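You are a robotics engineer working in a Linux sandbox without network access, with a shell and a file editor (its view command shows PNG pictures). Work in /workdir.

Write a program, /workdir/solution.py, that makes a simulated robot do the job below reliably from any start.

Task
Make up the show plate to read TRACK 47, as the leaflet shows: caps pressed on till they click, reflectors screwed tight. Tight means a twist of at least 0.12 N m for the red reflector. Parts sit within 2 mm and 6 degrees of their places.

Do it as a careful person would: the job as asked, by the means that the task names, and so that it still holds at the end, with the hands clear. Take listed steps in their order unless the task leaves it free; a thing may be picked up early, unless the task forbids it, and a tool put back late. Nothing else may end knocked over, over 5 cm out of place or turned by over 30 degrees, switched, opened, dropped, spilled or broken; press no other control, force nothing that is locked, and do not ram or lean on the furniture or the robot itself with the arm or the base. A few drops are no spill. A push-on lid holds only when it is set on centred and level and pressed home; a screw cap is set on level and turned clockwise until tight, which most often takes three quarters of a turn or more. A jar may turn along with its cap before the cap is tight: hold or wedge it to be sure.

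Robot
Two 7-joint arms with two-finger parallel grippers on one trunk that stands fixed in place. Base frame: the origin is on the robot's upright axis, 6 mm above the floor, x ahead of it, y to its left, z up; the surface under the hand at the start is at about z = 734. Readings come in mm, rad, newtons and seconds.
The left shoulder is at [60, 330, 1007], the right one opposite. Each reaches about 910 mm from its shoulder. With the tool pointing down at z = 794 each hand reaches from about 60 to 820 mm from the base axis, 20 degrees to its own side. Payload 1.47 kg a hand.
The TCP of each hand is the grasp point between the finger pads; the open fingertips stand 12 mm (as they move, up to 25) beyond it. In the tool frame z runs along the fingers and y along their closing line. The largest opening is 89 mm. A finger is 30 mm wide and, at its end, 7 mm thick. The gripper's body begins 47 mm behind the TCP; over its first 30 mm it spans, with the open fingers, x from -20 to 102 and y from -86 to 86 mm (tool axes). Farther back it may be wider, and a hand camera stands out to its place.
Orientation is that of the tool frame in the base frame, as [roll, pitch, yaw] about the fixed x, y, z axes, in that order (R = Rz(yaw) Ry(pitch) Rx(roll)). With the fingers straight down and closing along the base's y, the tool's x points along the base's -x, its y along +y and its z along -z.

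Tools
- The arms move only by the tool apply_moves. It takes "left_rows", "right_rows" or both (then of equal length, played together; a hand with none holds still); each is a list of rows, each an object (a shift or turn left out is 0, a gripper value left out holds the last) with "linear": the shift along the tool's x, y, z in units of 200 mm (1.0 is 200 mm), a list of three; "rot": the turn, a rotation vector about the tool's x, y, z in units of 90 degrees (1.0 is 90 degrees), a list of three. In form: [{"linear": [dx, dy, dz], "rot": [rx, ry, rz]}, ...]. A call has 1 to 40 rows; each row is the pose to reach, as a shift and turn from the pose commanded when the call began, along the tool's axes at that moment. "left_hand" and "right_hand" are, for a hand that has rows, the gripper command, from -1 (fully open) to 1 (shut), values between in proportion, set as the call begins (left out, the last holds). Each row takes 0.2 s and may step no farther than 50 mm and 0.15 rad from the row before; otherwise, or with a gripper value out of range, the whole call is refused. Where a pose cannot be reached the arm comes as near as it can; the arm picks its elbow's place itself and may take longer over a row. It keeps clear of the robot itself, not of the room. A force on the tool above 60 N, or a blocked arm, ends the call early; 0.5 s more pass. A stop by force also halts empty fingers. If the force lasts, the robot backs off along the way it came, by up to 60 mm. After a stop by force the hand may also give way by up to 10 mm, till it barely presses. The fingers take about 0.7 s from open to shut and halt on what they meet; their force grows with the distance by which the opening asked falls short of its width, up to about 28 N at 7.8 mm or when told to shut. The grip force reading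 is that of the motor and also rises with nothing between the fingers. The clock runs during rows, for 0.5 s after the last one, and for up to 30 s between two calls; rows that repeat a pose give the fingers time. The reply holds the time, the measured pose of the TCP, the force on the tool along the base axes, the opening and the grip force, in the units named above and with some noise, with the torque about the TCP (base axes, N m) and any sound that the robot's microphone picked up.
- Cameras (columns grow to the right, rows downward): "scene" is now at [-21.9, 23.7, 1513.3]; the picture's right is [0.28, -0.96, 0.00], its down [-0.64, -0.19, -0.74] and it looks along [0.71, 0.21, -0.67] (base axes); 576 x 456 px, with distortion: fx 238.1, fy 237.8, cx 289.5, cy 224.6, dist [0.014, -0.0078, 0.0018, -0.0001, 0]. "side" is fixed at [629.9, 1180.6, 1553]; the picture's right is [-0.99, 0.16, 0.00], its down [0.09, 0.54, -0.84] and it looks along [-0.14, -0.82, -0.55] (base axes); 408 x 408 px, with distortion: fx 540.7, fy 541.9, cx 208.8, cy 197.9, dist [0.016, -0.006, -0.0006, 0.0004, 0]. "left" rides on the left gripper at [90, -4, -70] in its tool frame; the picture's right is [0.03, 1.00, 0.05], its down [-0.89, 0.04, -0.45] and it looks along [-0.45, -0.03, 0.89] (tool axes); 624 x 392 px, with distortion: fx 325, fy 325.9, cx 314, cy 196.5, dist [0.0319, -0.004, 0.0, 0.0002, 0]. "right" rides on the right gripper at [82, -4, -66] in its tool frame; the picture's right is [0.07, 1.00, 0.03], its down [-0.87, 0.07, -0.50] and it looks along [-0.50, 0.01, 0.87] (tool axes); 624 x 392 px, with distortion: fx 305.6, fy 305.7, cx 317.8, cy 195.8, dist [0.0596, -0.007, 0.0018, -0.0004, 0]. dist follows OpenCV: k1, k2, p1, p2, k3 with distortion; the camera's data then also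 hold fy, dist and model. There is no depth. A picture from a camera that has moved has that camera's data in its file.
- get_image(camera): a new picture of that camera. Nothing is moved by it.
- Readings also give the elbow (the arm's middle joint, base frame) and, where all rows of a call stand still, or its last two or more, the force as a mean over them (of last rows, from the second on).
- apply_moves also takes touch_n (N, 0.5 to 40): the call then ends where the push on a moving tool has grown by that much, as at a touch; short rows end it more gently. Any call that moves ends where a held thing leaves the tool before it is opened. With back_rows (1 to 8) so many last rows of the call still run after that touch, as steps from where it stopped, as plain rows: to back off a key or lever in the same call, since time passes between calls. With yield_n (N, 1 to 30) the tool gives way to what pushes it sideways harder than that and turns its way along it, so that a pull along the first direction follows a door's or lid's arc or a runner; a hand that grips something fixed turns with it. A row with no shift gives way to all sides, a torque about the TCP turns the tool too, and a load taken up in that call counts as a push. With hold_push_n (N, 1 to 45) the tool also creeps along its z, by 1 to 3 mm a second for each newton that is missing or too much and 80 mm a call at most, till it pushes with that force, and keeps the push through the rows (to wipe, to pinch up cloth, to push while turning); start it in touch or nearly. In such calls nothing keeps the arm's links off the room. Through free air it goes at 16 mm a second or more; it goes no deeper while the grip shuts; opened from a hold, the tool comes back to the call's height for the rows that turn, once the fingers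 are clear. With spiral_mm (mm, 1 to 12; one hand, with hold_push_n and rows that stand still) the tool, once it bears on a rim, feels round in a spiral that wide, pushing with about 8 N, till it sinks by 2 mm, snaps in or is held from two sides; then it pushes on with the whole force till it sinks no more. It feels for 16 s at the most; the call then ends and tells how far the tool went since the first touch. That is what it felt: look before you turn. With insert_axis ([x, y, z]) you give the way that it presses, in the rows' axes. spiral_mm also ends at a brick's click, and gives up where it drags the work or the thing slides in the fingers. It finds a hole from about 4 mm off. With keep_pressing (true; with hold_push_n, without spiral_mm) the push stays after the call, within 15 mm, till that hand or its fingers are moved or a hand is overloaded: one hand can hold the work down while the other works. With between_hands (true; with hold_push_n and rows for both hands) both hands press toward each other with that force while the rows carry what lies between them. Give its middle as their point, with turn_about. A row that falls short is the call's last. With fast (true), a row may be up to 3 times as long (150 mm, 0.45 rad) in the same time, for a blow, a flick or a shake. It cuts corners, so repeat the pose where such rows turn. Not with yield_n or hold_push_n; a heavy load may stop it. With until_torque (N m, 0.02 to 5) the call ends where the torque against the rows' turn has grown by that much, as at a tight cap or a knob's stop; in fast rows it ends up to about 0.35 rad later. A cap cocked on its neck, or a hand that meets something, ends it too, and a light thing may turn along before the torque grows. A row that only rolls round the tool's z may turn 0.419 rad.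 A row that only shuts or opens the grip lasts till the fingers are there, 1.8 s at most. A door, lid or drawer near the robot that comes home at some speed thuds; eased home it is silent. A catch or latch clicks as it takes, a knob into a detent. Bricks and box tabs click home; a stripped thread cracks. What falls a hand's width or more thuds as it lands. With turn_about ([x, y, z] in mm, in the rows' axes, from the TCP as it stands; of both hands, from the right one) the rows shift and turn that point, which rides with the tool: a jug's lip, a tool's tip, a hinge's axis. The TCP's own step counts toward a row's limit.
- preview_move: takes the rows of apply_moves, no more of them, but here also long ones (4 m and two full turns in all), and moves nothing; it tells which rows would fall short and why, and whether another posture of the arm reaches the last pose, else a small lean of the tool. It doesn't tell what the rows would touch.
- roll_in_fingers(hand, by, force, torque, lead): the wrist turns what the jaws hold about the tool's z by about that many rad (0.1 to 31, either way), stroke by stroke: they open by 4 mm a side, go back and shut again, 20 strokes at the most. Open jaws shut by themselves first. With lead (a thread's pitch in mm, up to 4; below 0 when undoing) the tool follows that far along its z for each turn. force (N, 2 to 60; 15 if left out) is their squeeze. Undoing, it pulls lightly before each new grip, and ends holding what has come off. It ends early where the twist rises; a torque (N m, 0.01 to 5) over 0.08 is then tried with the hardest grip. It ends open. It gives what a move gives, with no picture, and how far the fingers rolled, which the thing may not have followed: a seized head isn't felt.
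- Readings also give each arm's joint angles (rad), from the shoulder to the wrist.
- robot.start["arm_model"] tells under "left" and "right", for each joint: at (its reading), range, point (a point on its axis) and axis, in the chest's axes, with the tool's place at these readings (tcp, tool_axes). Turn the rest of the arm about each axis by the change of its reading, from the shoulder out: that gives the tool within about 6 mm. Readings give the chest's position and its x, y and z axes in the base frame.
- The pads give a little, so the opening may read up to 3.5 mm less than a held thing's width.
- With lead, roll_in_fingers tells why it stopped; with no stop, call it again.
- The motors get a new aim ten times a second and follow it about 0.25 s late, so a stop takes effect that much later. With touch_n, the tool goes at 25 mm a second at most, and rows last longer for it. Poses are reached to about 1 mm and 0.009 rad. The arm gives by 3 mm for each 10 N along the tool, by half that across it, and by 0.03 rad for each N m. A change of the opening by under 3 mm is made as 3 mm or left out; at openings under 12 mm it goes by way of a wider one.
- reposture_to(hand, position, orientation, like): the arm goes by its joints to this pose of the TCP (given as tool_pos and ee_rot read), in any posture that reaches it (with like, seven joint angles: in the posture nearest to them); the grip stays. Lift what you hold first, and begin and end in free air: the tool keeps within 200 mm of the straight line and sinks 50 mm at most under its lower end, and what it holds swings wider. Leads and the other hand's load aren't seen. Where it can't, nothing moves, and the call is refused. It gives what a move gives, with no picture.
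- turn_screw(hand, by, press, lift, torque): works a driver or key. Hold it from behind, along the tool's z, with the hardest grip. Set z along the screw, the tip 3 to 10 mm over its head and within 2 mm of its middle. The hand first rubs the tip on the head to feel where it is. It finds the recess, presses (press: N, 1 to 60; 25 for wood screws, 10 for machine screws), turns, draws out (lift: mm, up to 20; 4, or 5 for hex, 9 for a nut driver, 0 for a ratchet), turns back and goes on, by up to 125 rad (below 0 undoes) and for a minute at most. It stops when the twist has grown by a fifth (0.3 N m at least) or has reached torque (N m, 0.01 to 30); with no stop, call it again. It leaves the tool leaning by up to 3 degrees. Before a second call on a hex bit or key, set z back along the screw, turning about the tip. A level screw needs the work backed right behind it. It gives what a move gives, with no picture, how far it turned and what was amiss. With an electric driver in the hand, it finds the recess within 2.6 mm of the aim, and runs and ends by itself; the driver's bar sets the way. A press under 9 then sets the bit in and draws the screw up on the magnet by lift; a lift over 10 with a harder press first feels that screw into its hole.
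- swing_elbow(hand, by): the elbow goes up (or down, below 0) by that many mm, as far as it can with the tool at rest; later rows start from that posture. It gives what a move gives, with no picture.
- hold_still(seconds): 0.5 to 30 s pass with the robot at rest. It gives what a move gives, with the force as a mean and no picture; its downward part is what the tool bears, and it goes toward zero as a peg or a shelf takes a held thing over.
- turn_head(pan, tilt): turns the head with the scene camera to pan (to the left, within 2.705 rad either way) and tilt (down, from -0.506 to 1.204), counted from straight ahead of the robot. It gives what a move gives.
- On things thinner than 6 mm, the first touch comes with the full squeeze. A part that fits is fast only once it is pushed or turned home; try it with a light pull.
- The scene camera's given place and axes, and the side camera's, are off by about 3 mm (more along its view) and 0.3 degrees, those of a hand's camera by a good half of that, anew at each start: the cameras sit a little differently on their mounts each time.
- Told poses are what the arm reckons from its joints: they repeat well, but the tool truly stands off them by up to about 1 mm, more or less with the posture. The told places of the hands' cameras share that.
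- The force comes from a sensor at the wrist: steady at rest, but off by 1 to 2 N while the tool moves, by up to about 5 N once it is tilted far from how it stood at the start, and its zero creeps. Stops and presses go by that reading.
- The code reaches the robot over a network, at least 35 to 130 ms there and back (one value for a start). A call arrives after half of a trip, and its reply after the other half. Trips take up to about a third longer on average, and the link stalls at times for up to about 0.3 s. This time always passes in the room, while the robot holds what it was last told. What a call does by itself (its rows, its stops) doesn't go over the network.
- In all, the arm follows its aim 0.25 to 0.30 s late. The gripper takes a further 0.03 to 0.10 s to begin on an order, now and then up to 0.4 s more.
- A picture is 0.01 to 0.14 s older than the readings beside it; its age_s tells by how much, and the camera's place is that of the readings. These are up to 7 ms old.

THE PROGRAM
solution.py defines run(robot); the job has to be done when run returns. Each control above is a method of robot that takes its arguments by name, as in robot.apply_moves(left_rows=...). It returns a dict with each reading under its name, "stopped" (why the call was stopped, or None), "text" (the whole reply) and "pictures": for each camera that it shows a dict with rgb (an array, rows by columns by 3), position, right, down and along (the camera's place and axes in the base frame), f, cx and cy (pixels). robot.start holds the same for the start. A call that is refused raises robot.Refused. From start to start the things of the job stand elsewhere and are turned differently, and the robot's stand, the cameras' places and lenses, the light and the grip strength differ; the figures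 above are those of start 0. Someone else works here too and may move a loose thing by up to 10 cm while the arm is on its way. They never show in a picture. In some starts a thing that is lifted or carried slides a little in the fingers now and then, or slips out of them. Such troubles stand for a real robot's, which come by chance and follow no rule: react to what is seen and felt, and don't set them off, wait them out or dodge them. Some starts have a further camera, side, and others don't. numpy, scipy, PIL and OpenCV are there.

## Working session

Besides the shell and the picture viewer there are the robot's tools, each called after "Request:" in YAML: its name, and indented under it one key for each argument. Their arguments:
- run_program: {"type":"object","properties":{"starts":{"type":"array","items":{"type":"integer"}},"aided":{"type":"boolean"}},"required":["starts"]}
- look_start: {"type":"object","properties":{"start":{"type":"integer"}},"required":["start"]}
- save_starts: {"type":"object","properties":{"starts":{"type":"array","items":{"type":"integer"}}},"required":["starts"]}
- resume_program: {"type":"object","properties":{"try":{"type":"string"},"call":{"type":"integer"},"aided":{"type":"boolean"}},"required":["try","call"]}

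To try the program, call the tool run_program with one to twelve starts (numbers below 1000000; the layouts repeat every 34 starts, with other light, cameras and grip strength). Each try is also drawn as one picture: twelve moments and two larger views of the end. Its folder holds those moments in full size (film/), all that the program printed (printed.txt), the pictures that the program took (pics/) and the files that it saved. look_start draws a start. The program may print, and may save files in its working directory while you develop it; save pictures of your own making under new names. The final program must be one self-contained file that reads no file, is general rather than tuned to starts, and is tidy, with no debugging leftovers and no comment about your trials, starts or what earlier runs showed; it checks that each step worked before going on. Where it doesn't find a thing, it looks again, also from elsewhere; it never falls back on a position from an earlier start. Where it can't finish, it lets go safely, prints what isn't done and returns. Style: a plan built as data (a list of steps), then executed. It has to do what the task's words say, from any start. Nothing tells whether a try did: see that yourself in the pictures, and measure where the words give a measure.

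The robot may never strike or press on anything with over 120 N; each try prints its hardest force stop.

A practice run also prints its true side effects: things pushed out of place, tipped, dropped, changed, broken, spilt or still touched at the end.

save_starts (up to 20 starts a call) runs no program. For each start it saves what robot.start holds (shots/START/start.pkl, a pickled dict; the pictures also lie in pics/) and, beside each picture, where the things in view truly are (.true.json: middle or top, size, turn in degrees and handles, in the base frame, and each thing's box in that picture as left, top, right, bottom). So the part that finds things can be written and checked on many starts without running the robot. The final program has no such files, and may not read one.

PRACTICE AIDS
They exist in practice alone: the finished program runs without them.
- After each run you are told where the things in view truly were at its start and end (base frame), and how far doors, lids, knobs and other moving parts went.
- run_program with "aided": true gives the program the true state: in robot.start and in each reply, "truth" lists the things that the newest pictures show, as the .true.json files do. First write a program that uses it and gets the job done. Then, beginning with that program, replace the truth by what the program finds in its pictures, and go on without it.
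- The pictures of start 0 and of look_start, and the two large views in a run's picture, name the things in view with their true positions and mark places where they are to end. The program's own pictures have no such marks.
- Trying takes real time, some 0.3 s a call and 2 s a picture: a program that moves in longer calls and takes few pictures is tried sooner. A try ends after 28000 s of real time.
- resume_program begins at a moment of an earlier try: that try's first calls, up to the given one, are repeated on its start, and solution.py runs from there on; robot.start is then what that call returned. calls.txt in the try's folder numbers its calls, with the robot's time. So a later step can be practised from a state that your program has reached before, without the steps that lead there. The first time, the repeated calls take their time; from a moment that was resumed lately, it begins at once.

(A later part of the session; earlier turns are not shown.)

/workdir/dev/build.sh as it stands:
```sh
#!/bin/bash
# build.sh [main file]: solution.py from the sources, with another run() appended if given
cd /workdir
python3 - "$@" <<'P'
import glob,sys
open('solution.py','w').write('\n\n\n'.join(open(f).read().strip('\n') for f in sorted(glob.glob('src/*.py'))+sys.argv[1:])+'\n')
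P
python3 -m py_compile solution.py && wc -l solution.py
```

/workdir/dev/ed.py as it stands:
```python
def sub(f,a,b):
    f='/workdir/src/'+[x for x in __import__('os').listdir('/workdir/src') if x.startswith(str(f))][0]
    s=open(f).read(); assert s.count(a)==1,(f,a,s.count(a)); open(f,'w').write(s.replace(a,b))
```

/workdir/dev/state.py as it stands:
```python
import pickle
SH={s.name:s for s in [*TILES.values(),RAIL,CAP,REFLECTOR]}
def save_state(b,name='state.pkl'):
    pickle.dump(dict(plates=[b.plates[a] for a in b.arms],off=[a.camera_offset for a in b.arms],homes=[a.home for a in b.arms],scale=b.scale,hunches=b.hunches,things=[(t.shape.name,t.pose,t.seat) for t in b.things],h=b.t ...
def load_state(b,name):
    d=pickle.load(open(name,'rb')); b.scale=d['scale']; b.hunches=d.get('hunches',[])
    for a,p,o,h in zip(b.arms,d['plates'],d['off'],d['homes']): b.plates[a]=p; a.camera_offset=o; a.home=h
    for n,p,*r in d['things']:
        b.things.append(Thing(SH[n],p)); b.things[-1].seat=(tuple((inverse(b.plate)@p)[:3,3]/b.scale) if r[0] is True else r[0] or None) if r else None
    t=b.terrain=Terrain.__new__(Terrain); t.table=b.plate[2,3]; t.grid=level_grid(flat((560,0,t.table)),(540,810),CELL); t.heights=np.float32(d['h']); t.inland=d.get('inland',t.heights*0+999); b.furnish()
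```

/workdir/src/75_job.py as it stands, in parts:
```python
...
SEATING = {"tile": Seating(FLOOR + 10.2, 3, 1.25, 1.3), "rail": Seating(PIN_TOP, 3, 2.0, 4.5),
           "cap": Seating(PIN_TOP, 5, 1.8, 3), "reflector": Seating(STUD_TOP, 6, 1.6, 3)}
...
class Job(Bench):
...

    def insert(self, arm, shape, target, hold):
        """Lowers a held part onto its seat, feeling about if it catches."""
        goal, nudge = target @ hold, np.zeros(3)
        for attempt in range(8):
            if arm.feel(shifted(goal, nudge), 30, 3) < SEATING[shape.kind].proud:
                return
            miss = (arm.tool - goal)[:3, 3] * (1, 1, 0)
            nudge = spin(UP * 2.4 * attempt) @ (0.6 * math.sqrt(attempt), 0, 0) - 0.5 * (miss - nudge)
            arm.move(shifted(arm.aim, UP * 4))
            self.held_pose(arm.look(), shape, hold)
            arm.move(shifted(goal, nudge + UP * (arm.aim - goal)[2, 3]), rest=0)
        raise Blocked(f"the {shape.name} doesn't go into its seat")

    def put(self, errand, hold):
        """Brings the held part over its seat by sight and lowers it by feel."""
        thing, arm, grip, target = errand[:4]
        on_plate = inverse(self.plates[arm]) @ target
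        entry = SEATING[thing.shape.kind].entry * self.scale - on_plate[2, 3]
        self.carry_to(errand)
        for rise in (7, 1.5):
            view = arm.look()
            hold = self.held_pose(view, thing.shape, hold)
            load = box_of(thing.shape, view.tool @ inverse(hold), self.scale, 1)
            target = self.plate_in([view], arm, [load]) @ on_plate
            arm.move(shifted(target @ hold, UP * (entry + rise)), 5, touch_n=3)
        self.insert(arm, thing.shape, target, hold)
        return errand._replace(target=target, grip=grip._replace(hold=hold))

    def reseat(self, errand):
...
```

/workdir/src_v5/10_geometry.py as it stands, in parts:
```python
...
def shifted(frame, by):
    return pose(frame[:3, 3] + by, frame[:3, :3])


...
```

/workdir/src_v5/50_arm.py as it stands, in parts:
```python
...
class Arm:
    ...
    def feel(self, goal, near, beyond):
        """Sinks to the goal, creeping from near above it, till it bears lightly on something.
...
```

```bash
cd /workdir; W=170 dev/E 055_start865103 | awk '/^== tile R/{p=1} p' | grep -v "lies_right\] tile [^RC]" | head -42; awk '/^== tile R/{p=1} p' runs/055_start865103/log.txt | grep -m1 -B14 -A14 "gap\[insert" | cut -c1-140
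```

```text
== tile R (-61.55, 0, 6.1) call 195
 >look_about [604. 126. 746.]
 settle tile R [606.09 126.21 747.17] [0. 0. -83.6] low 7.6 share 0.95/699
 = found [('tile R', '[606.1 126.21 747.17] [0. 0. -83.6]')] glimpses []
 gap[reseat] tile 0.39
 fit[lies_right] tile R share 0.71/233 d [0.02 -0.09 0.04] [-0.2 -0.3 0.3] at [604.3 125.8 745.7] s1.0106 
 fit[lies_right] tile R share 0.88/533 d [0.59 -0.13 0.89] [-0.2 -0.4 0.] at [604.2 125.2 746.4] s1.0106 
 = take tile C left final [515.21 53.32 739.6] [0. 0. 6.4] grip [180. -0. 0.] [3. 0. 28.] -> [610.79 68.89 745.76] [-0.1 -0.1 -83.6]
 sight9 tile 0.84 [-0.08 -0.01 0.01] [0. 0. -0.1] at [515.1 53.3 739.6]
 gap[touch_table] tile 0.11
 sight1 tile 0.66 [0.97 -0.12 -0.07] [0. 0. -0.3] at [516.1 53.3 739.7]
 gap[insert] tile 4.19
 gap[insert] tile 5.49
 gap[insert] tile 5.39
 gap[insert] tile 3.89
 gap[insert] tile 5.39
 gap[insert] tile 4.69
 gap[insert] tile 4.89
 gap[insert] tile 5.19
!! TROUBLE the tile C doesn't go into its seat 
 gap[set_down] tile 1.78
 fit[lies_right] tile R share 0.91/535 d [0.45 -0.36 0.67] [-0.1 -0. -0.1] at [603.8 125.3 746.4] s1.0106 
 >look_about [516. 53. 740.]
 settle tile C [514.94 52.5 739.38] [0. 0. 6.6] low -0.2 share 0.98/630
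 = found [('tile C', '[514.94 52.5 739.38] [0. 0. 6.6]')] glimpses []
 = take tile C left final [514.94 52.5 739.38] [0. 0. 6.6] grip [180. -0. 0.] [3. 0. 28.] -> [610.79 68.89 745.76] [-0.1 -0.1 -83.6]
 sight9 tile 0.86 [0.34 0.23 -0.03] [0. 0. -0.1] at [515.2 52.8 739.6]
 gap[touch_table] tile 0.01
 sight1 tile 0.66 [0.8 -0.01 -0.07] [0. 0. -0.2] at [516. 52.9 739.6]
 gap[insert] tile 4.91
 gap[insert] tile 4.51
 gap[insert] tile 4.71
 gap[insert] tile 4.31
 gap[insert] tile 5.21
 gap[insert] tile 4.21
 gap[insert] tile 5.31
 gap[insert] tile 4.31
!! TROUBLE the tile C doesn't go into its seat 
 gap[set_down] tile -0.12
 fit[lies_right] tile R share 0.87/535 d [0.36 -0.31 0.51] [-0. -0.2 -0.1] at [604. 125.6 746.4] s1.0106 
 >look_about [516. 53. 740.]
 settle tile C [513.84 53.11 739.35] [0. 0. 6.5] low -0.3 share 0.97/630
   #224 900.2 apply l 3 {'left_hand': 0.12} [519.2, 53.9, 767.2] F[-0.4, -0.1, 0.2] Tz0.02 w43.2 q3=224.8 
   #225 902.0 apply l 6  [519.1, 53.8, 809.2] F[-0.3, 0.0, 0.1] Tz0.02 w43.2 q3=236.1 
   #226 903.2 repos l 0  [518.5, 53.7, 809.0] F[0.0, -0.1, -0.2] Tz0.03 w43.2 q3=216.0 
   #227 907.2 apply l 17  [611.3, 65.8, 809.0] F[-0.2, -0.3, -0.1] Tz0.02 w43.2 q3=237.0 
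   #228 pic
  fit[held_pose] tile C share 0.51/184 d [-0.17 -0.27  0.27] [-0.  0.  0.] at [610.7  69.  781.5] s1.0106 
  fit[plate_in] plate share 0.73/130 d [ 0.34 -0.09  0.18] [ 0.  0. -0.] at [611.3  63.6 739.8] s1.0106 
   #229 908.9 apply l 5 {'touch_n': 3} [611.6, 65.7, 790.4] F[0.0, -0.3, 0.1] Tz0.02 w43.2 q3=234.0 
   #230 pic
  fit[held_pose] tile C share 0.52/184 d [ 0.7   0.05 -0.83] [-0.  0.  0.] at [610.9  68.  762. ] s1.0106 
  fit[plate_in] plate share 0.64/50 d [-0.19 -0.31 -0.01] [0.  0.  0.1] at [611.   64.1 739.6] s1.0106 
   #231 910.2 apply l 3 {'touch_n': 3} [611.3, 66.6, 786.0] F[-0.1, -0.3, 0.3] Tz0.02 w43.2 q3=233.9 
   #232 912.8 apply l 16 {'touch_n': 2.5} [611.2, 66.6, 779.2] F[-0.2, -0.1, 0.4] Tz0.02 w43.2 q3=233.1 row 10: touch
   #233 913.8 apply l 2  [611.2, 65.6, 778.0] F[0.0, -1.4, 1.8] Tz0.01 w43.2 q3=232.8 
  gap[insert] tile 4.19
   #234 914.8 apply l 2  [610.9, 66.7, 781.0] F[-0.4, 0.3, 0.2] Tz0.02 w43.2 q3=234.1 
   #235 pic
  fit[held_pose] tile C share 0.53/185 d [-0.54 -0.03 -0.49] [-0.   0.   0.1] at [610.4  69.7 752.5] s1.0106 
   #236 915.8 apply l 1  [611.4, 66.3, 781.7] F[-0.1, 0.1, 0.4] Tz0.01 w43.2 q3=234.1 
   #237 917.6 apply l 12 {'touch_n': 2.5} [611.4, 66.6, 779.2] F[-0.1, 0.0, 0.5] Tz0.01 w43.2 q3=234.1 row 6: touch
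   #238 918.6 apply l 2  [611.6, 66.5, 779.3] F[-0.3, -0.8, 3.2] Tz0.03 w43.2 q3=234.1 
  gap[insert] tile 5.49
   #239 919.7 apply l 2  [610.6, 66.9, 781.6] F[-0.1, 0.0, -0.1] Tz0.01 w43.2 q3=234.1 
   #240 pic
  fit[held_pose] tile C share 0.55/185 d [-0.5  -0.01 -0.43] [-0.   0.   0.1] at [610.1  70.1 752.9] s1.0106 
   #241 920.6 apply l 1  [610.7, 66.9, 781.8] F[-0.1, 0.0, 0.0] Tz0.01 w43.2 q3=234.1 
   #242 922.4 apply l 12 {'touch_n': 2.5} [610.2, 66.9, 779.2] F[-0.4, 0.1, 0.8] Tz0.02 w43.2 q3=234.2 row 6: touch
   #243 923.4 apply l 2  [610.7, 66.7, 779.2] F[-0.8, 0.5, 3.4] Tz0.02 w43.2 q3=234.2 
  gap[insert] tile 5.39
```

```bash
cd /workdir; cd dev && python3 - <<'P'
from ed import *
sub(75,'''    def insert(self, arm, shape, target, hold):
        """Lowers a held part onto its seat, feeling about if it catches."""
        goal, nudge = target @ hold, np.zeros(3)
        for attempt in range(8):
            if arm.feel(shifted(goal, nudge), 30, 3) < SEATING[shape.kind].proud:
''','''    def leeway(self, shape, seat):
        """How far above its seat a part may be let go; the fingers don't fit between two laid tiles."""
        neighbours = sum(math.dist(thing.seat, seat) < 29 for thing in self.things if thing.seat)
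        return 6.2 if neighbours == 2 else SEATING[shape.kind].proud

    def insert(self, errand):
        """Lowers a held part onto its seat, feeling about if it catches."""
        arm, shape, hold = errand.arm, errand.thing.shape, errand.grip.hold
        goal, nudge = errand.target @ hold, np.zeros(3)
        for attempt in range(8):
            if arm.feel(shifted(goal, nudge), 30, 3) < self.leeway(shape, errand.seat):
''')
sub(75,'''        self.insert(arm, thing.shape, target, hold)
        return errand._replace(target=target, grip=grip._replace(hold=hold))
''','''        errand = errand._replace(target=target, grip=grip._replace(hold=hold))
        self.insert(errand)
        return errand
''')
P
cd /workdir; cat dev/dbg.py | head -70; dev/R 052_start865103 328 8 2 'pass'
```

```text
import warnings; warnings.filterwarnings("ignore", message="Gimbal")
import pickle as _pk, traceback as _tb
np.set_printoptions(precision=2, suppress=True, linewidth=200)
_LOG = open('log.txt', 'w')
def log(*a):
    print(*a, file=_LOG, flush=True)
def P6(T):
    return f"{np.round(T[:3,3],2)} {np.round(Rotation.from_matrix(T[:3,:3]).as_euler('xyz')/DEG,1)}"
class Rec:
    def __init__(self, robot):
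        self.r = robot; self.Refused = robot.Refused; self.start = robot.start
        self.calls = [('start', {}, self.strip(robot.start))]
    def strip(self, rep):
        rep = dict(rep); rep['pictures'] = {c: {k: v for k, v in p.items() if k != 'rgb'} for c, p in rep.get('pictures', {}).items()}
        return rep
    def near(self, rep, side):
        r = [c[2] for c in self.calls if not isinstance(c[2], str) and side + '_tool_pos' in c[2]][-1]
        T = pose(r[side + '_tool_pos'], Rotation.from_euler('xyz', r[side + '_ee_rot']).as_matrix())
        for t in rep.get('truth') or []:
            if _WANT[0] in t['name'] and 'centre' in t:
                p = carry(inverse(T), t['centre'])
                if norm(p[:2]) < (100 if 'rail' in t['name'] else 20): log('     true', t['name'], t['centre'], 'yaw', t['yaw'], 'tilt', t['tilt'], 'in tool', np.round(p, 1))
    def __getattr__(self, name):
        def call(**k):
            try:
                rep = getattr(self.r, name)(**k)
            except self.Refused as e:
                self.calls.append((name, k, str(e))); log('  REFUSED', name, e); raise
            self.calls.append((name, k, self.strip(rep)))
            n = len(self.calls) - 1
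            if name == 'get_image':
                log(f'   #{n} pic')
                self.near(rep, k['camera'])
            else:
                s = k.get('hand') or ('left' if 'left_rows' in k else 'right')
                odd = [l for l in rep['text'].split('\n') if not l.startswith(('time_s', 'left_', 'right_', 'chest', 'head', 'left joints allow', 'right joints allow'))]
                o = {a: (round(b, 2) if isinstance(b, float) else b) for a, b in k.items() if 'rows' not in a and a not in ('position', 'orientation', 'like', 'hand')}
                if s + '_tool_pos' in rep:
                    log(f"   #{n} {rep['time_s']} {name[:5]} {s[0]} {len(k.get(s+'_rows',[]))} {o or ''} {rep[s+'_tool_pos']} F{rep[s+'_force']} Tz{rep[s+'_ft_torque'][2]} w{rep[s+'_grip_width']} q3={rep[s+'_elbow'][1]}", ' | '.join(odd).replace('the force on the tool changed by as much as was asked','touch').replace("; the commanded pose now lies on the row's line, as far along as the tool got",'').replace('stopped in row','row').replace(' (left hand)','').replace(' (right hand)',''))
            return rep
        return call
_fit = fit; _SH = []
def fit(views, shape, guess, *a, **k):
    r = _fit(views, shape, guess, *a, **k)
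    import sys; fr = sys._getframe(1); who = fr.f_code.co_name
    if who == 'fit_level': who = fr.f_back.f_code.co_name
    _SH.append(r.share)
    if who in ('held_pose', 'plate_in', 'lies_right') or k.get('calibrate'):
        log(f"  fit[{who}] {shape.name} share {r.share:.2f}/{r.count} d {P6(inverse(guess) @ r.pose)} at {np.round(r.pose[:3,3],1)} s{r.scale:.4f}", np.round(r.offset*[1,1,1,1e3,1e3,1e3],1) if k.get('calibrate') else '')
    return r
_settle = settle
def settle(views, hint, table, scale, covers):
    f = _settle(views, hint, table, scale, covers)
    log(f"  settle {hint.shape.name} {P6(f.pose)} low {lowest_of(hint.shape, f.pose, scale) - table:.1f} share {f.share:.2f}/{f.count}"); return f
_WANT = ['?']
def _wrap():
    mount, take, recover, feel = Job.mount, Job.take, Job.recover, Arm.feel
    def m(self, shape, seat, f):
        n = len(self.robot.calls) - 1
        log('==', shape.name, seat, 'call', n); _WANT[0] = shape.kind; save_state(self, f'state{n}.pkl')
        mount(self, shape, seat, f)
    def t(self, e):
        log(' = take', e.thing.shape.name, e.arm.side, 'final' if e.final else 'STAGE', P6(e.thing.pose), 'grip', np.round(angles_of(e.grip.hold) / DEG), np.round(e.grip.hold[:3, 3]), '->', P6(e.target))
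        return take(self, e)
    def r(self, e):
        import sys; log('!! TROUBLE', sys.exc_info()[1], '' if isinstance(sys.exc_info()[1], Trouble) else 'Error ' + _tb.format_exc()); recover(self, e); save_state(self, f'state{len(self.robot.calls) - 1}.pkl')
    def f(self, *a):
        g = feel(self, *a); log(f'  gap[{_tb.extract_stack(limit=2)[0].name}] {_WANT[0]} {g:.2f}'); return g
    sight = Job.sight
    def si(self, arm, thing, *a):
1911 solution.py
```

Request:
resume_program:
  try: "052_start865103"
  call: 328

```text
start 865103: the program ran to its end; ended at 1053 s after 311 calls; force stops 0; side effects: none; picture: runs/056_start865103/film.png
truly, at the start (base frame, mm): letter t tile middle [742.0, 379.0, 744.0], turned -40.0 degrees; letter r tile middle [615.0, 472.0, 744.0], turned -91.0 degrees; letter a tile middle [399.0, 428.0, 744.0], turned -177.0 degrees; letter c tile middle [690.0, 444.0, 744.0], turned -65.0 degrees; letter k tile middle [815.0, 394.0, 744.0], turned 15.0 degrees; figure four tile middle [700.0, 188.0, 744.0], turned 35.0 degrees; figure seven tile middle [450.0, 57.0, 744.0], turned 180.0 degrees; clamp rail middle [749.0, -34.0, 744.0], turned 101.0 degrees; clamp rail middle [389.0, 260.0, 744.0], turned 100.0 degrees; black push cap middle [554.0, -207.0, 745.0], turned -136.0 degrees; black push cap middle [685.0, -178.0, 745.0], turned -80.0 degrees; black push cap middle [695.0, 61.0, 745.0], turned -132.0 degrees; black push cap middle [585.0, -217.0, 745.0], turned -95.0 degrees; red reflector middle [468.0, 0.0, 748.0], turned 83.0 degrees; red reflector middle [409.0, -83.0, 748.0], turned 124.0 degrees; figure one tile middle [524.0, 321.0, 744.0], turned -139.0 degrees
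truly, at the end (base frame, mm): letter t tile middle [600.0, 155.0, 751.0], turned -84.0 degrees; letter r tile middle [604.0, 126.0, 751.0], turned -84.0 degrees; letter a tile middle [607.0, 97.0, 751.0], turned -84.0 degrees; letter c tile middle [610.0, 69.0, 751.0], turned -84.0 degrees; letter k tile middle [613.0, 41.0, 751.0], turned -84.0 degrees; figure four tile middle [618.0, 2.0, 751.0], turned -84.0 degrees; figure seven tile middle [620.0, -26.0, 751.0], turned -84.0 degrees; clamp rail middle [749.0, -34.0, 744.0], turned 101.0 degrees; clamp rail middle [642.0, 68.0, 754.0], turned 96.0 degrees; black push cap middle [554.0, -207.0, 745.0], turned -136.0 degrees; black push cap middle [685.0, -178.0, 745.0], turned -80.0 degrees; black push cap middle [695.0, 61.0, 745.0], turned -132.0 degrees; black push cap middle [585.0, -217.0, 745.0], turned -95.0 degrees; red reflector middle [468.0, 0.0, 748.0], turned 83.0 degrees; red reflector middle [409.0, -83.0, 748.0], turned 124.0 degrees; figure one tile middle [524.0, 321.0, 744.0], turned -139.0 degrees
The tile 4 needs a closer look.
The tile C needs a closer look.
Once more, since the part slipped from the left hand.
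Once more, since the part slipped from the left hand.
Once more, since the tile C doesn't go into its seat.
The tile K needs a closer look.
The tile R needs a closer look.
Done: the plate reads TRACK 47.
```

```bash
cd /workdir; rm -rf src_v6; cp -r src src_v6; dev/build.sh dev/state.py dev/dbg.py
```

```text
1905 solution.py
```

Request:
run_program:
  starts: [834808,871146,889220,410227,958812,330645,41853,483386,102579,233297,380655,572452]

```text
start 834808: the program ran to its end; ended at 1329 s after 691 calls; force stops 0; side effects: none; picture: runs/057_start834808/film.png
truly, at the start (base frame, mm): letter t tile middle [594.0, 393.0, 751.0], turned 114.0 degrees; letter r tile middle [455.0, 300.0, 751.0], turned -114.0 degrees; letter a tile middle [763.0, 403.0, 751.0], turned -40.0 degrees; letter c tile middle [735.0, 280.0, 751.0], turned 115.0 degrees; letter k tile middle [828.0, 348.0, 751.0], turned -47.0 degrees; figure four tile middle [668.0, 217.0, 751.0], turned -75.0 degrees; figure seven tile middle [570.0, 223.0, 751.0], turned -35.0 degrees; clamp rail middle [763.0, 93.0, 752.0], turned -102.0 degrees; clamp rail middle [829.0, 138.0, 752.0], turned -83.0 degrees; black push cap middle [551.0, 75.0, 752.0], turned -178.0 degrees; black push cap middle [632.0, -223.0, 752.0], turned 161.0 degrees; black push cap middle [520.0, -108.0, 752.0], turned -166.0 degrees; black push cap middle [659.0, -339.0, 752.0], turned 51.0 degrees; red reflector middle [722.0, -235.0, 755.0], turned 143.0 degrees; red reflector middle [702.0, -160.0, 755.0], turned -74.0 degrees; purple bolt pot middle [581.0, 495.0, 776.0], turned -116.0 degrees
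truly, at the end (base frame, mm): letter t tile middle [652.0, 116.0, 758.0], turned -89.0 degrees; letter r tile middle [653.0, 87.0, 758.0], turned -89.0 degrees; letter a tile middle [653.0, 59.0, 758.0], turned -89.0 degrees; letter c tile middle [654.0, 30.0, 758.0], turned -89.0 degrees; letter k tile middle [654.0, 2.0, 758.0], turned -89.0 degrees; figure four tile middle [654.0, -36.0, 758.0], turned -89.0 degrees; figure seven tile middle [655.0, -65.0, 758.0], turned -89.0 degrees; clamp rail middle [685.0, 26.0, 762.0], turned -89.0 degrees; clamp rail middle [622.0, 25.0, 762.0], turned -89.0 degrees; black push cap middle [684.0, 105.0, 774.0], turned -177.0 degrees; black push cap middle [686.0, -53.0, 774.0], turned -166.0 degrees; black push cap middle [621.0, 104.0, 774.0], turned 96.0 degrees; red reflector middle [655.0, -96.0, 770.0], turned -58.0 degrees; red reflector middle [652.0, 146.0, 770.0], turned -5.0 degrees; purple bolt pot middle [581.0, 495.0, 776.0], turned -116.0 degrees; blue bolt pot middle [658.0, 464.0, 776.0], turned 101.0 degrees
Done: the plate reads TRACK 47.

start 871146: the program ran to its end; ended at 1275 s after 713 calls; force stops 0; side effects: none; picture: runs/057_start871146/film.png
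truly, at the start (base frame, mm): letter t tile middle [406.0, 74.0, 741.0], turned 65.0 degrees; letter r tile middle [638.0, 184.0, 741.0], turned 84.0 degrees; letter a tile middle [712.0, 7.0, 741.0], turned 67.0 degrees; letter c tile middle [876.0, 259.0, 741.0], turned 57.0 degrees; letter k tile middle [772.0, 303.0, 741.0], turned -29.0 degrees; figure four tile middle [706.0, -174.0, 741.0], turned -173.0 degrees; figure seven tile middle [454.0, 208.0, 741.0], turned -171.0 degrees; clamp rail middle [448.0, -25.0, 742.0], turned -108.0 degrees; clamp rail middle [772.0, -49.0, 742.0], turned -83.0 degrees; black push cap middle [507.0, -176.0, 742.0], turned -21.0 degrees; black push cap middle [643.0, -339.0, 742.0], turned 0.0 degrees; black push cap middle [695.0, -379.0, 742.0], turned 128.0 degrees; black push cap middle [652.0, -196.0, 742.0], turned 49.0 degrees; red reflector middle [558.0, -347.0, 745.0], turned 73.0 degrees; red reflector middle [758.0, -256.0, 745.0], turned 105.0 degrees; figure one tile middle [532.0, 217.0, 741.0], turned -141.0 degrees
truly, at the end (base frame, mm): letter t tile middle [597.0, 38.0, 748.0], turned -91.0 degrees; letter r tile middle [596.0, 10.0, 748.0], turned -91.0 degrees; letter a tile middle [596.0, -17.0, 748.0], turned -91.0 degrees; letter c tile middle [595.0, -45.0, 748.0], turned -91.0 degrees; letter k tile middle [595.0, -72.0, 748.0], turned -91.0 degrees; figure four tile middle [594.0, -109.0, 748.0], turned -91.0 degrees; figure seven tile middle [593.0, -137.0, 748.0], turned -91.0 degrees; clamp rail middle [626.0, -50.0, 751.0], turned -91.0 degrees; clamp rail middle [565.0, -49.0, 751.0], turned -91.0 degrees; black push cap middle [624.0, -126.0, 763.0], turned -23.0 degrees; black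 push cap middle [566.0, 27.0, 763.0], turned 44.0 degrees; black push cap middle [627.0, 26.0, 763.0], turned 172.0 degrees; black push cap middle [563.0, -125.0, 763.0], turned 48.0 degrees; red reflector middle [597.0, 68.0, 759.0], turned -56.0 degrees; red reflector middle [593.0, -166.0, 759.0], turned -22.0 degrees; purple bolt pot middle [534.0, 393.0, 768.0], turned -70.0 degrees
Once more, since the left fingers shut to 29 mm, not 25.
Once more, since the left fingers shut to 31 mm, not 25.
Done: the plate reads TRACK 47.

start 889220: the program ran to its end; ended at 1178 s after 618 calls; force stops 0; side effects: none; picture: runs/057_start889220/film.png
truly, at the start (base frame, mm): letter t tile middle [317.0, 245.0, 746.0], turned -24.0 degrees; letter r tile middle [692.0, 188.0, 746.0], turned -122.0 degrees; letter a tile middle [744.0, 286.0, 746.0], turned -174.0 degrees; letter c tile middle [392.0, 211.0, 746.0], turned 1.0 degrees; letter k tile middle [609.0, 244.0, 746.0], turned 2.0 degrees; figure four tile middle [547.0, 352.0, 746.0], turned 104.0 degrees; figure seven tile middle [382.0, 374.0, 746.0], turned 129.0 degrees; clamp rail middle [650.0, 56.0, 747.0], turned -100.0 degrees; clamp rail middle [729.0, 2.0, 747.0], turned -82.0 degrees; black push cap middle [347.0, 4.0, 747.0], turned -56.0 degrees; black push cap middle [452.0, -117.0, 747.0], turned -154.0 degrees; black push cap middle [659.0, -195.0, 747.0], turned 46.0 degrees; black push cap middle [681.0, -4.0, 747.0], turned 87.0 degrees; red reflector middle [554.0, -280.0, 750.0], turned 86.0 degrees; red reflector middle [567.0, -232.0, 750.0], turned 81.0 degrees; show plate back middle [562.0, 26.0, 757.0], turned -91.0 degrees
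truly, at the end (base frame, mm): letter t tile middle [564.0, 115.0, 753.0], turned -91.0 degrees; letter r tile middle [563.0, 87.0, 753.0], turned -91.0 degrees; letter a tile middle [563.0, 59.0, 753.0], turned -91.0 degrees; letter c tile middle [562.0, 31.0, 753.0], turned -91.0 degrees; letter k tile middle [562.0, 2.0, 753.0], turned -91.0 degrees; figure four tile middle [561.0, -35.0, 753.0], turned -91.0 degrees; figure seven tile middle [561.0, -64.0, 753.0], turned -91.0 degrees; clamp rail middle [593.0, 25.0, 756.0], turned -91.0 degrees; clamp rail middle [531.0, 26.0, 756.0], turned -91.0 degrees; black push cap middle [533.0, 104.0, 768.0], turned -12.0 degrees; black push cap middle [592.0, -53.0, 768.0], turned -154.0 degrees; black push cap middle [530.0, -51.0, 768.0], turned 44.0 degrees; black push cap middle [595.0, 103.0, 768.0], turned 86.0 degrees; red reflector middle [560.0, -94.0, 765.0], turned 31.0 degrees; red reflector middle [565.0, 145.0, 765.0], turned -63.0 degrees; figure one tile middle [479.0, 298.0, 746.0], turned -73.0 degrees
Once more, since the part slipped from the left hand.
Done: the plate reads TRACK 47.

start 410227: the program ran to its end; ended at 1254 s after 693 calls; force stops 0; side effects: none; picture: runs/057_start410227/film.png
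truly, at the start (base frame, mm): letter t tile middle [724.0, 332.0, 738.0], turned -127.0 degrees; letter r tile middle [700.0, 157.0, 738.0], turned -133.0 degrees; letter a tile middle [608.0, 137.0, 738.0], turned -90.0 degrees; letter c tile middle [508.0, 14.0, 738.0], turned 171.0 degrees; letter k tile middle [375.0, 171.0, 738.0], turned 53.0 degrees; figure four tile middle [456.0, 76.0, 738.0], turned -119.0 degrees; figure seven tile middle [728.0, 246.0, 738.0], turned -1.0 degrees; clamp rail middle [825.0, -266.0, 738.0], turned 103.0 degrees; clamp rail middle [768.0, 31.0, 738.0], turned -81.0 degrees; black push cap middle [471.0, -197.0, 739.0], turned -15.0 degrees; black push cap middle [467.0, -143.0, 739.0], turned -118.0 degrees; black push cap middle [706.0, -99.0, 739.0], turned 80.0 degrees; black push cap middle [795.0, -149.0, 739.0], turned 110.0 degrees; red reflector middle [688.0, -206.0, 742.0], turned -17.0 degrees; red reflector middle [449.0, -83.0, 742.0], turned -130.0 degrees; blue bolt pot middle [609.0, 372.0, 763.0], turned 168.0 degrees
truly, at the end (base frame, mm): letter t tile middle [618.0, 34.0, 745.0], turned -83.0 degrees; letter r tile middle [621.0, 8.0, 745.0], turned -84.0 degrees; letter a tile middle [624.0, -19.0, 745.0], turned -84.0 degrees; letter c tile middle [627.0, -46.0, 745.0], turned -84.0 degrees; letter k tile middle [630.0, -73.0, 745.0], turned -84.0 degrees; figure four tile middle [634.0, -108.0, 745.0], turned -84.0 degrees; figure seven tile middle [637.0, -135.0, 745.0], turned -84.0 degrees; clamp rail middle [598.0, -54.0, 748.0], turned 96.0 degrees; clamp rail middle [657.0, -47.0, 748.0], turned -83.0 degrees; black push cap middle [590.0, 20.0, 759.0], turned -8.0 degrees; black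 push cap middle [649.0, 26.0, 759.0], turned -112.0 degrees; black push cap middle [665.0, -121.0, 759.0], turned 86.0 degrees; black push cap middle [607.0, -128.0, 759.0], turned 27.0 degrees; red reflector middle [640.0, -164.0, 756.0], turned 94.0 degrees; red reflector middle [615.0, 63.0, 756.0], turned -19.0 degrees; purple bolt pot middle [515.0, 412.0, 763.0], turned -53.0 degrees
Done: the plate reads TRACK 47.

start 958812: the program ran to its end; ended at 1117 s after 608 calls; force stops 0; side effects: none; picture: runs/057_start958812/film.png
truly, at the start (base frame, mm): letter t tile middle [722.0, 312.0, 751.0], turned 42.0 degrees; letter r tile middle [729.0, 184.0, 751.0], turned 161.0 degrees; letter a tile middle [707.0, -33.0, 751.0], turned -179.0 degrees; letter c tile middle [662.0, 185.0, 751.0], turned -96.0 degrees; letter k tile middle [699.0, 252.0, 751.0], turned 90.0 degrees; figure four tile middle [493.0, 275.0, 751.0], turned -23.0 degrees; figure seven tile middle [575.0, 328.0, 751.0], turned 52.0 degrees; clamp rail middle [512.0, -21.0, 752.0], turned -81.0 degrees; clamp rail middle [792.0, -44.0, 752.0], turned -87.0 degrees; black push cap middle [594.0, -283.0, 752.0], turned 104.0 degrees; black push cap middle [691.0, -227.0, 752.0], turned 168.0 degrees; black push cap middle [754.0, -267.0, 752.0], turned -179.0 degrees; black push cap middle [631.0, -442.0, 752.0], turned -24.0 degrees; red reflector middle [674.0, -297.0, 755.0], turned 53.0 degrees; red reflector middle [697.0, -107.0, 755.0], turned -59.0 degrees; figure one tile middle [550.0, 224.0, 751.0], turned -54.0 degrees
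truly, at the end (base frame, mm): letter t tile middle [600.0, 34.0, 758.0], turned -85.0 degrees; letter r tile middle [602.0, 6.0, 758.0], turned -85.0 degrees; letter a tile middle [605.0, -23.0, 758.0], turned -85.0 degrees; letter c tile middle [607.0, -51.0, 758.0], turned -85.0 degrees; letter k tile middle [610.0, -80.0, 758.0], turned -85.0 degrees; figure four tile middle [613.0, -119.0, 758.0], turned -85.0 degrees; figure seven tile middle [615.0, -147.0, 758.0], turned -85.0 degrees; clamp rail middle [639.0, -54.0, 761.0], turned -85.0 degrees; clamp rail middle [576.0, -59.0, 761.0], turned -85.0 degrees; black push cap middle [569.0, 20.0, 774.0], turned 154.0 degrees; black push cap middle [583.0, -138.0, 774.0], turned -142.0 degrees; black push cap middle [646.0, -133.0, 774.0], turned -174.0 degrees; black push cap middle [632.0, 25.0, 774.0], turned 26.0 degrees; red reflector middle [597.0, 65.0, 770.0], turned 138.0 degrees; red reflector middle [618.0, -178.0, 770.0], turned -19.0 degrees; purple bolt pot middle [469.0, 391.0, 775.0], turned -169.0 degrees
Done: the plate reads TRACK 47.

start 330645: the program ran to its end; ended at 1106 s after 596 calls; force stops 0; side effects: none; picture: runs/057_start330645/film.png
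truly, at the start (base frame, mm): letter t tile middle [625.0, 228.0, 739.0], turned -34.0 degrees; letter r tile middle [609.0, 360.0, 739.0], turned -133.0 degrees; letter a tile middle [431.0, 86.0, 739.0], turned 139.0 degrees; letter c tile middle [718.0, 346.0, 739.0], turned -99.0 degrees; letter k tile middle [404.0, 333.0, 739.0], turned -159.0 degrees; figure four tile middle [478.0, 36.0, 739.0], turned -155.0 degrees; figure seven tile middle [740.0, 143.0, 739.0], turned 133.0 degrees; clamp rail middle [685.0, 27.0, 739.0], turned 105.0 degrees; clamp rail middle [778.0, -59.0, 739.0], turned -88.0 degrees; black push cap middle [405.0, -141.0, 739.0], turned -143.0 degrees; black push cap middle [585.0, -240.0, 739.0], turned -8.0 degrees; black push cap middle [759.0, -246.0, 739.0], turned -77.0 degrees; black push cap middle [573.0, -306.0, 739.0], turned 60.0 degrees; red reflector middle [412.0, -96.0, 742.0], turned 97.0 degrees; red reflector middle [687.0, -170.0, 742.0], turned -2.0 degrees; show plate back middle [593.0, -35.0, 749.0], turned -90.0 degrees
truly, at the end (base frame, mm): letter t tile middle [594.0, 56.0, 745.0], turned -90.0 degrees; letter r tile middle [594.0, 27.0, 745.0], turned -91.0 degrees; letter a tile middle [594.0, -1.0, 745.0], turned -90.0 degrees; letter c tile middle [594.0, -30.0, 745.0], turned -90.0 degrees; letter k tile middle [593.0, -57.0, 745.0], turned -90.0 degrees; figure four tile middle [593.0, -96.0, 745.0], turned -90.0 degrees; figure seven tile middle [593.0, -124.0, 745.0], turned -90.0 degrees; clamp rail middle [624.0, -35.0, 748.0], turned 89.0 degrees; clamp rail middle [562.0, -34.0, 748.0], turned -91.0 degrees; black push cap middle [561.0, -112.0, 760.0], turned 172.0 degrees; black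 push cap middle [563.0, 44.0, 760.0], turned 37.0 degrees; black push cap middle [624.0, -112.0, 760.0], turned -32.0 degrees; black push cap middle [625.0, 43.0, 760.0], turned 104.0 degrees; red reflector middle [594.0, 86.0, 757.0], turned 105.0 degrees; red reflector middle [592.0, -154.0, 757.0], turned 13.0 degrees; purple bolt pot middle [540.0, 452.0, 762.0], turned -110.0 degrees
Once more, since the tile T has slid in the fingers.
Done: the plate reads TRACK 47.

start 41853: the program ran to its end; ended at 1143 s after 635 calls; force stops 0; side effects: none; picture: runs/057_start41853/film.png
truly, at the start (base frame, mm): letter t tile middle [484.0, 116.0, 752.0], turned -45.0 degrees; letter r tile middle [830.0, 275.0, 752.0], turned -159.0 degrees; letter a tile middle [749.0, 45.0, 752.0], turned -46.0 degrees; letter c tile middle [574.0, 117.0, 752.0], turned -87.0 degrees; letter k tile middle [868.0, 150.0, 752.0], turned 75.0 degrees; figure four tile middle [700.0, 176.0, 752.0], turned 122.0 degrees; figure seven tile middle [495.0, -92.0, 752.0], turned -16.0 degrees; clamp rail middle [726.0, -189.0, 753.0], turned 86.0 degrees; clamp rail middle [777.0, -117.0, 753.0], turned -90.0 degrees; black push cap middle [641.0, -321.0, 753.0], turned 167.0 degrees; black push cap middle [619.0, -495.0, 753.0], turned -78.0 degrees; black push cap middle [698.0, -327.0, 753.0], turned 83.0 degrees; black push cap middle [426.0, -288.0, 753.0], turned 145.0 degrees; red reflector middle [634.0, -371.0, 756.0], turned 157.0 degrees; red reflector middle [573.0, -384.0, 756.0], turned 136.0 degrees; figure one tile middle [591.0, 192.0, 752.0], turned -84.0 degrees
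truly, at the end (base frame, mm): letter t tile middle [644.0, 10.0, 759.0], turned -96.0 degrees; letter r tile middle [641.0, -18.0, 759.0], turned -96.0 degrees; letter a tile middle [638.0, -47.0, 759.0], turned -96.0 degrees; letter c tile middle [635.0, -75.0, 759.0], turned -96.0 degrees; letter k tile middle [632.0, -104.0, 759.0], turned -96.0 degrees; figure four tile middle [628.0, -142.0, 759.0], turned -96.0 degrees; figure seven tile middle [625.0, -170.0, 759.0], turned -96.0 degrees; clamp rail middle [666.0, -83.0, 763.0], turned 84.0 degrees; clamp rail middle [603.0, -76.0, 763.0], turned -96.0 degrees; black push cap middle [657.0, -162.0, 775.0], turned 116.0 degrees; black push cap middle [674.0, -5.0, 775.0], turned 122.0 degrees; black push cap middle [611.0, 2.0, 775.0], turned -177.0 degrees; red reflector middle [621.0, -201.0, 771.0], turned 74.0 degrees; red reflector middle [647.0, 41.0, 771.0], turned 52.0 degrees; purple bolt pot middle [609.0, 413.0, 774.0], turned -99.0 degrees; figure one tile middle [591.0, 192.0, 752.0], turned -84.0 degrees
Done: the plate reads TRACK 47.

start 483386: the program ran to its end; ended at 1410 s after 751 calls; force stops 0; side effects: none; picture: runs/057_start483386/film.png
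truly, at the start (base frame, mm): letter t tile middle [569.0, 216.0, 753.0], turned -123.0 degrees; letter r tile middle [481.0, 84.0, 753.0], turned 103.0 degrees; letter a tile middle [706.0, 294.0, 753.0], turned 84.0 degrees; letter c tile middle [668.0, 377.0, 753.0], turned 31.0 degrees; letter k tile middle [424.0, 327.0, 753.0], turned -83.0 degrees; figure four tile middle [544.0, 424.0, 753.0], turned -54.0 degrees; figure seven tile middle [812.0, 302.0, 753.0], turned 45.0 degrees; clamp rail middle [661.0, -78.0, 753.0], turned -95.0 degrees; clamp rail middle [716.0, -2.0, 753.0], turned -103.0 degrees; black push cap middle [480.0, -72.0, 754.0], turned 107.0 degrees; black push cap middle [447.0, -20.0, 754.0], turned -146.0 degrees; black push cap middle [656.0, -306.0, 754.0], turned 27.0 degrees; black push cap middle [465.0, -251.0, 754.0], turned -133.0 degrees; red reflector middle [527.0, -189.0, 756.0], turned -95.0 degrees; red reflector middle [565.0, -336.0, 756.0], turned 48.0 degrees; show plate back middle [577.0, 8.0, 763.0], turned -91.0 degrees
truly, at the end (base frame, mm): letter t tile middle [578.0, 95.0, 760.0], turned -91.0 degrees; letter r tile middle [578.0, 68.0, 760.0], turned -91.0 degrees; letter a tile middle [577.0, 40.0, 760.0], turned -91.0 degrees; letter c tile middle [577.0, 12.0, 760.0], turned -91.0 degrees; letter k tile middle [576.0, -15.0, 760.0], turned -91.0 degrees; figure four tile middle [576.0, -52.0, 760.0], turned -91.0 degrees; figure seven tile middle [575.0, -79.0, 760.0], turned -91.0 degrees; clamp rail middle [607.0, 7.0, 763.0], turned -91.0 degrees; clamp rail middle [546.0, 8.0, 763.0], turned -91.0 degrees; black push cap middle [547.0, 84.0, 774.0], turned 106.0 degrees; black push cap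 middle [608.0, 83.0, 774.0], turned -147.0 degrees; black push cap middle [545.0, -68.0, 774.0], turned 71.0 degrees; black push cap middle [606.0, -69.0, 774.0], turned -133.0 degrees; red reflector middle [578.0, 124.0, 771.0], turned -22.0 degrees; red reflector middle [575.0, -109.0, 771.0], turned -102.0 degrees; figure one tile middle [523.0, 319.0, 753.0], turned -147.0 degrees
Once more, since the part slipped from the left hand.
Once more, since the part slipped from the left hand.
Once more, since the part slipped from the right hand.
Once more, since the part slipped from the left hand.
Done: the plate reads TRACK 47.

start 102579: the program ran to its end; ended at 1209 s after 630 calls; force stops 0; side effects: none; picture: runs/057_start102579/film.png
truly, at the start (base frame, mm): letter t tile middle [427.0, 359.0, 736.0], turned 143.0 degrees; letter r tile middle [406.0, 266.0, 736.0], turned 77.0 degrees; letter a tile middle [424.0, 104.0, 736.0], turned -141.0 degrees; letter c tile middle [708.0, 351.0, 736.0], turned -28.0 degrees; letter k tile middle [586.0, 399.0, 736.0], turned 4.0 degrees; figure four tile middle [682.0, 185.0, 736.0], turned -79.0 degrees; figure seven tile middle [738.0, 249.0, 736.0], turned 150.0 degrees; clamp rail middle [665.0, 30.0, 736.0], turned -83.0 degrees; clamp rail middle [763.0, 5.0, 736.0], turned 92.0 degrees; black push cap middle [553.0, -280.0, 737.0], turned -169.0 degrees; black push cap middle [815.0, -239.0, 737.0], turned -152.0 degrees; black push cap middle [698.0, -106.0, 737.0], turned 129.0 degrees; black push cap middle [462.0, -212.0, 737.0], turned 51.0 degrees; red reflector middle [683.0, -346.0, 739.0], turned 37.0 degrees; red reflector middle [580.0, -226.0, 739.0], turned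 152.0 degrees; show plate back middle [585.0, 10.0, 746.0], turned -90.0 degrees
truly, at the end (base frame, mm): letter t tile middle [585.0, 100.0, 742.0], turned -90.0 degrees; letter r tile middle [585.0, 71.0, 742.0], turned -90.0 degrees; letter a tile middle [585.0, 43.0, 742.0], turned -90.0 degrees; letter c tile middle [585.0, 15.0, 742.0], turned -90.0 degrees; letter k tile middle [585.0, -14.0, 742.0], turned -90.0 degrees; figure four tile middle [585.0, -52.0, 742.0], turned -90.0 degrees; figure seven tile middle [585.0, -80.0, 742.0], turned -90.0 degrees; clamp rail middle [616.0, 10.0, 746.0], turned -90.0 degrees; clamp rail middle [553.0, 10.0, 746.0], turned 90.0 degrees; black push cap middle [553.0, 88.0, 758.0], turned 38.0 degrees; black push cap middle [616.0, 88.0, 758.0], turned 52.0 degrees; red reflector middle [585.0, -110.0, 754.0], turned 57.0 degrees; red reflector middle [585.0, 130.0, 754.0], turned 37.0 degrees; figure one tile middle [506.0, 254.0, 736.0], turned -84.0 degrees; letter p tile middle [578.0, 295.0, 736.0], turned -113.0 degrees; purple bolt pot middle [521.0, 436.0, 758.0], turned -139.0 degrees
Done: the plate reads TRACK 47.

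start 233297: the program ran to its end; ended at 1239 s after 679 calls; force stops 0; side effects: none; picture: runs/057_start233297/film.png
truly, at the start (base frame, mm): letter t tile middle [408.0, 27.0, 754.0], turned 22.0 degrees; letter r tile middle [742.0, 159.0, 754.0], turned 146.0 degrees; letter a tile middle [711.0, 68.0, 754.0], turned 24.0 degrees; letter c tile middle [672.0, 304.0, 754.0], turned -88.0 degrees; letter k tile middle [442.0, -48.0, 754.0], turned 63.0 degrees; figure four tile middle [476.0, 246.0, 754.0], turned 173.0 degrees; figure seven tile middle [795.0, 216.0, 754.0], turned 114.0 degrees; clamp rail middle [734.0, -119.0, 754.0], turned -108.0 degrees; clamp rail middle [809.0, -70.0, 754.0], turned -92.0 degrees; black push cap middle [751.0, -306.0, 755.0], turned -160.0 degrees; black push cap middle [532.0, -228.0, 755.0], turned -154.0 degrees; black push cap middle [606.0, -372.0, 755.0], turned 79.0 degrees; black push cap middle [770.0, -453.0, 755.0], turned -33.0 degrees; red reflector middle [474.0, -127.0, 757.0], turned 125.0 degrees; red reflector middle [753.0, -251.0, 757.0], turned -103.0 degrees; show plate back middle [629.0, -76.0, 764.0], turned -94.0 degrees
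truly, at the end (base frame, mm): letter t tile middle [636.0, 12.0, 760.0], turned -94.0 degrees; letter r tile middle [634.0, -16.0, 760.0], turned -94.0 degrees; letter a tile middle [632.0, -43.0, 760.0], turned -94.0 degrees; letter c tile middle [630.0, -71.0, 760.0], turned -94.0 degrees; letter k tile middle [627.0, -99.0, 760.0], turned -94.0 degrees; figure four tile middle [625.0, -136.0, 760.0], turned -95.0 degrees; figure seven tile middle [623.0, -164.0, 760.0], turned -95.0 degrees; clamp rail middle [660.0, -78.0, 764.0], turned -94.0 degrees; clamp rail middle [599.0, -73.0, 764.0], turned -94.0 degrees; black push cap middle [654.0, -154.0, 775.0], turned -158.0 degrees; red reflector middle [638.0, 42.0, 772.0], turned 131.0 degrees; red reflector middle [620.0, -193.0, 772.0], turned -97.0 degrees; gold bolt pot middle [603.0, 500.0, 776.0], turned 21.0 degrees; purple bolt pot middle [570.0, 383.0, 776.0], turned -130.0 degrees; red bolt pot middle [685.0, 500.0, 776.0], turned -20.0 degrees; counter box middle [694.0, 681.0, 773.0], turned -94.0 degrees
Once more, since the rail has moved.
Done: the plate reads TRACK 47.

start 380655: the program ran to its end; ended at 1266 s after 690 calls; force stops 0; side effects: none; picture: runs/057_start380655/film.png
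truly, at the start (base frame, mm): letter t tile middle [872.0, 251.0, 754.0], turned -1.0 degrees; letter r tile middle [724.0, 116.0, 754.0], turned -55.0 degrees; letter a tile middle [448.0, 24.0, 754.0], turned 5.0 degrees; letter c tile middle [530.0, -93.0, 754.0], turned 21.0 degrees; letter k tile middle [774.0, 166.0, 754.0], turned 93.0 degrees; figure four tile middle [650.0, 170.0, 754.0], turned -72.0 degrees; figure seven tile middle [365.0, 216.0, 754.0], turned 179.0 degrees; clamp rail middle [741.0, -112.0, 754.0], turned -106.0 degrees; clamp rail middle [805.0, -70.0, 754.0], turned 94.0 degrees; black push cap middle [683.0, -232.0, 755.0], turned -158.0 degrees; black push cap middle [774.0, -280.0, 755.0], turned 159.0 degrees; black push cap middle [493.0, -196.0, 755.0], turned 155.0 degrees; black push cap middle [752.0, -405.0, 755.0], turned -152.0 degrees; red reflector middle [714.0, -325.0, 757.0], turned -177.0 degrees; red reflector middle [475.0, -31.0, 757.0], turned 119.0 degrees; figure one tile middle [540.0, 140.0, 754.0], turned -69.0 degrees
truly, at the end (base frame, mm): letter t tile middle [619.0, 20.0, 760.0], turned -84.0 degrees; letter r tile middle [622.0, -6.0, 760.0], turned -84.0 degrees; letter a tile middle [624.0, -33.0, 760.0], turned -84.0 degrees; letter c tile middle [627.0, -60.0, 760.0], turned -85.0 degrees; letter k tile middle [630.0, -87.0, 760.0], turned -84.0 degrees; figure four tile middle [633.0, -123.0, 760.0], turned -84.0 degrees; figure seven tile middle [635.0, -150.0, 760.0], turned -84.0 degrees; clamp rail middle [657.0, -62.0, 763.0], turned -84.0 degrees; clamp rail middle [598.0, -68.0, 763.0], turned 96.0 degrees; red reflector middle [638.0, -178.0, 771.0], turned 1.0 degrees; red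 reflector middle [616.0, 49.0, 771.0], turned -63.0 degrees; blue bolt pot middle [566.0, 370.0, 776.0], turned 140.0 degrees; purple bolt pot middle [510.0, 420.0, 776.0], turned -141.0 degrees; letter p tile middle [605.0, 310.0, 754.0], turned -109.0 degrees; figure one tile middle [540.0, 140.0, 754.0], turned -69.0 degrees; gold bolt pot middle [491.0, 497.0, 776.0], turned 49.0 degrees
Done: the plate reads TRACK 47.

start 572452: the program ran to its end; ended at 1593 s after 865 calls; force stops 0; side effects: none; picture: runs/057_start572452/film.png
truly, at the start (base frame, mm): letter t tile middle [442.0, -84.0, 741.0], turned 179.0 degrees; letter r tile middle [742.0, 55.0, 741.0], turned -10.0 degrees; letter a tile middle [582.0, 213.0, 741.0], turned 30.0 degrees; letter c tile middle [694.0, 232.0, 741.0], turned 76.0 degrees; letter k tile middle [453.0, 48.0, 741.0], turned 37.0 degrees; figure four tile middle [740.0, -30.0, 741.0], turned -139.0 degrees; figure seven tile middle [647.0, 56.0, 741.0], turned -35.0 degrees; clamp rail middle [700.0, -522.0, 742.0], turned 131.0 degrees; clamp rail middle [496.0, -248.0, 742.0], turned -85.0 degrees; black push cap middle [725.0, -262.0, 742.0], turned -91.0 degrees; black push cap middle [473.0, -411.0, 742.0], turned 154.0 degrees; black push cap middle [692.0, -340.0, 742.0], turned 116.0 degrees; black push cap middle [445.0, -176.0, 742.0], turned -89.0 degrees; red reflector middle [780.0, -113.0, 745.0], turned 165.0 degrees; red reflector middle [764.0, -332.0, 745.0], turned 57.0 degrees; show plate back middle [610.0, -177.0, 752.0], turned -85.0 degrees
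truly, at the end (base frame, mm): letter t tile middle [603.0, -87.0, 748.0], turned -86.0 degrees; letter r tile middle [606.0, -115.0, 748.0], turned -86.0 degrees; letter a tile middle [608.0, -143.0, 748.0], turned -86.0 degrees; letter c tile middle [610.0, -172.0, 748.0], turned -86.0 degrees; letter k tile middle [612.0, -200.0, 748.0], turned -86.0 degrees; figure four tile middle [615.0, -238.0, 748.0], turned -86.0 degrees; figure seven tile middle [617.0, -266.0, 748.0], turned -86.0 degrees; clamp rail middle [579.0, -179.0, 751.0], turned 94.0 degrees; clamp rail middle [642.0, -175.0, 751.0], turned -86.0 degrees; black push cap middle [635.0, -97.0, 763.0], turned -85.0 degrees; red reflector middle [619.0, -297.0, 760.0], turned 145.0 degrees; red reflector middle [601.0, -57.0, 760.0], turned 172.0 degrees; purple bolt pot middle [492.0, 306.0, 766.0], turned -156.0 degrees; gold bolt pot middle [462.0, 392.0, 766.0], turned 36.0 degrees; blue bolt pot middle [601.0, 309.0, 766.0], turned 137.0 degrees; red bolt pot middle [596.0, 379.0, 766.0], turned -48.0 degrees
Once more, since the tile A has slid in the fingers.
Once more, since the tile A has slid in the fingers.
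Once more, since the part slipped from the left hand.
Once more, since the tile K doesn't lie in its place.
Once more, since the part slipped from the right hand.
Once more, since the tile K has moved.
Done: the plate reads TRACK 47.
```

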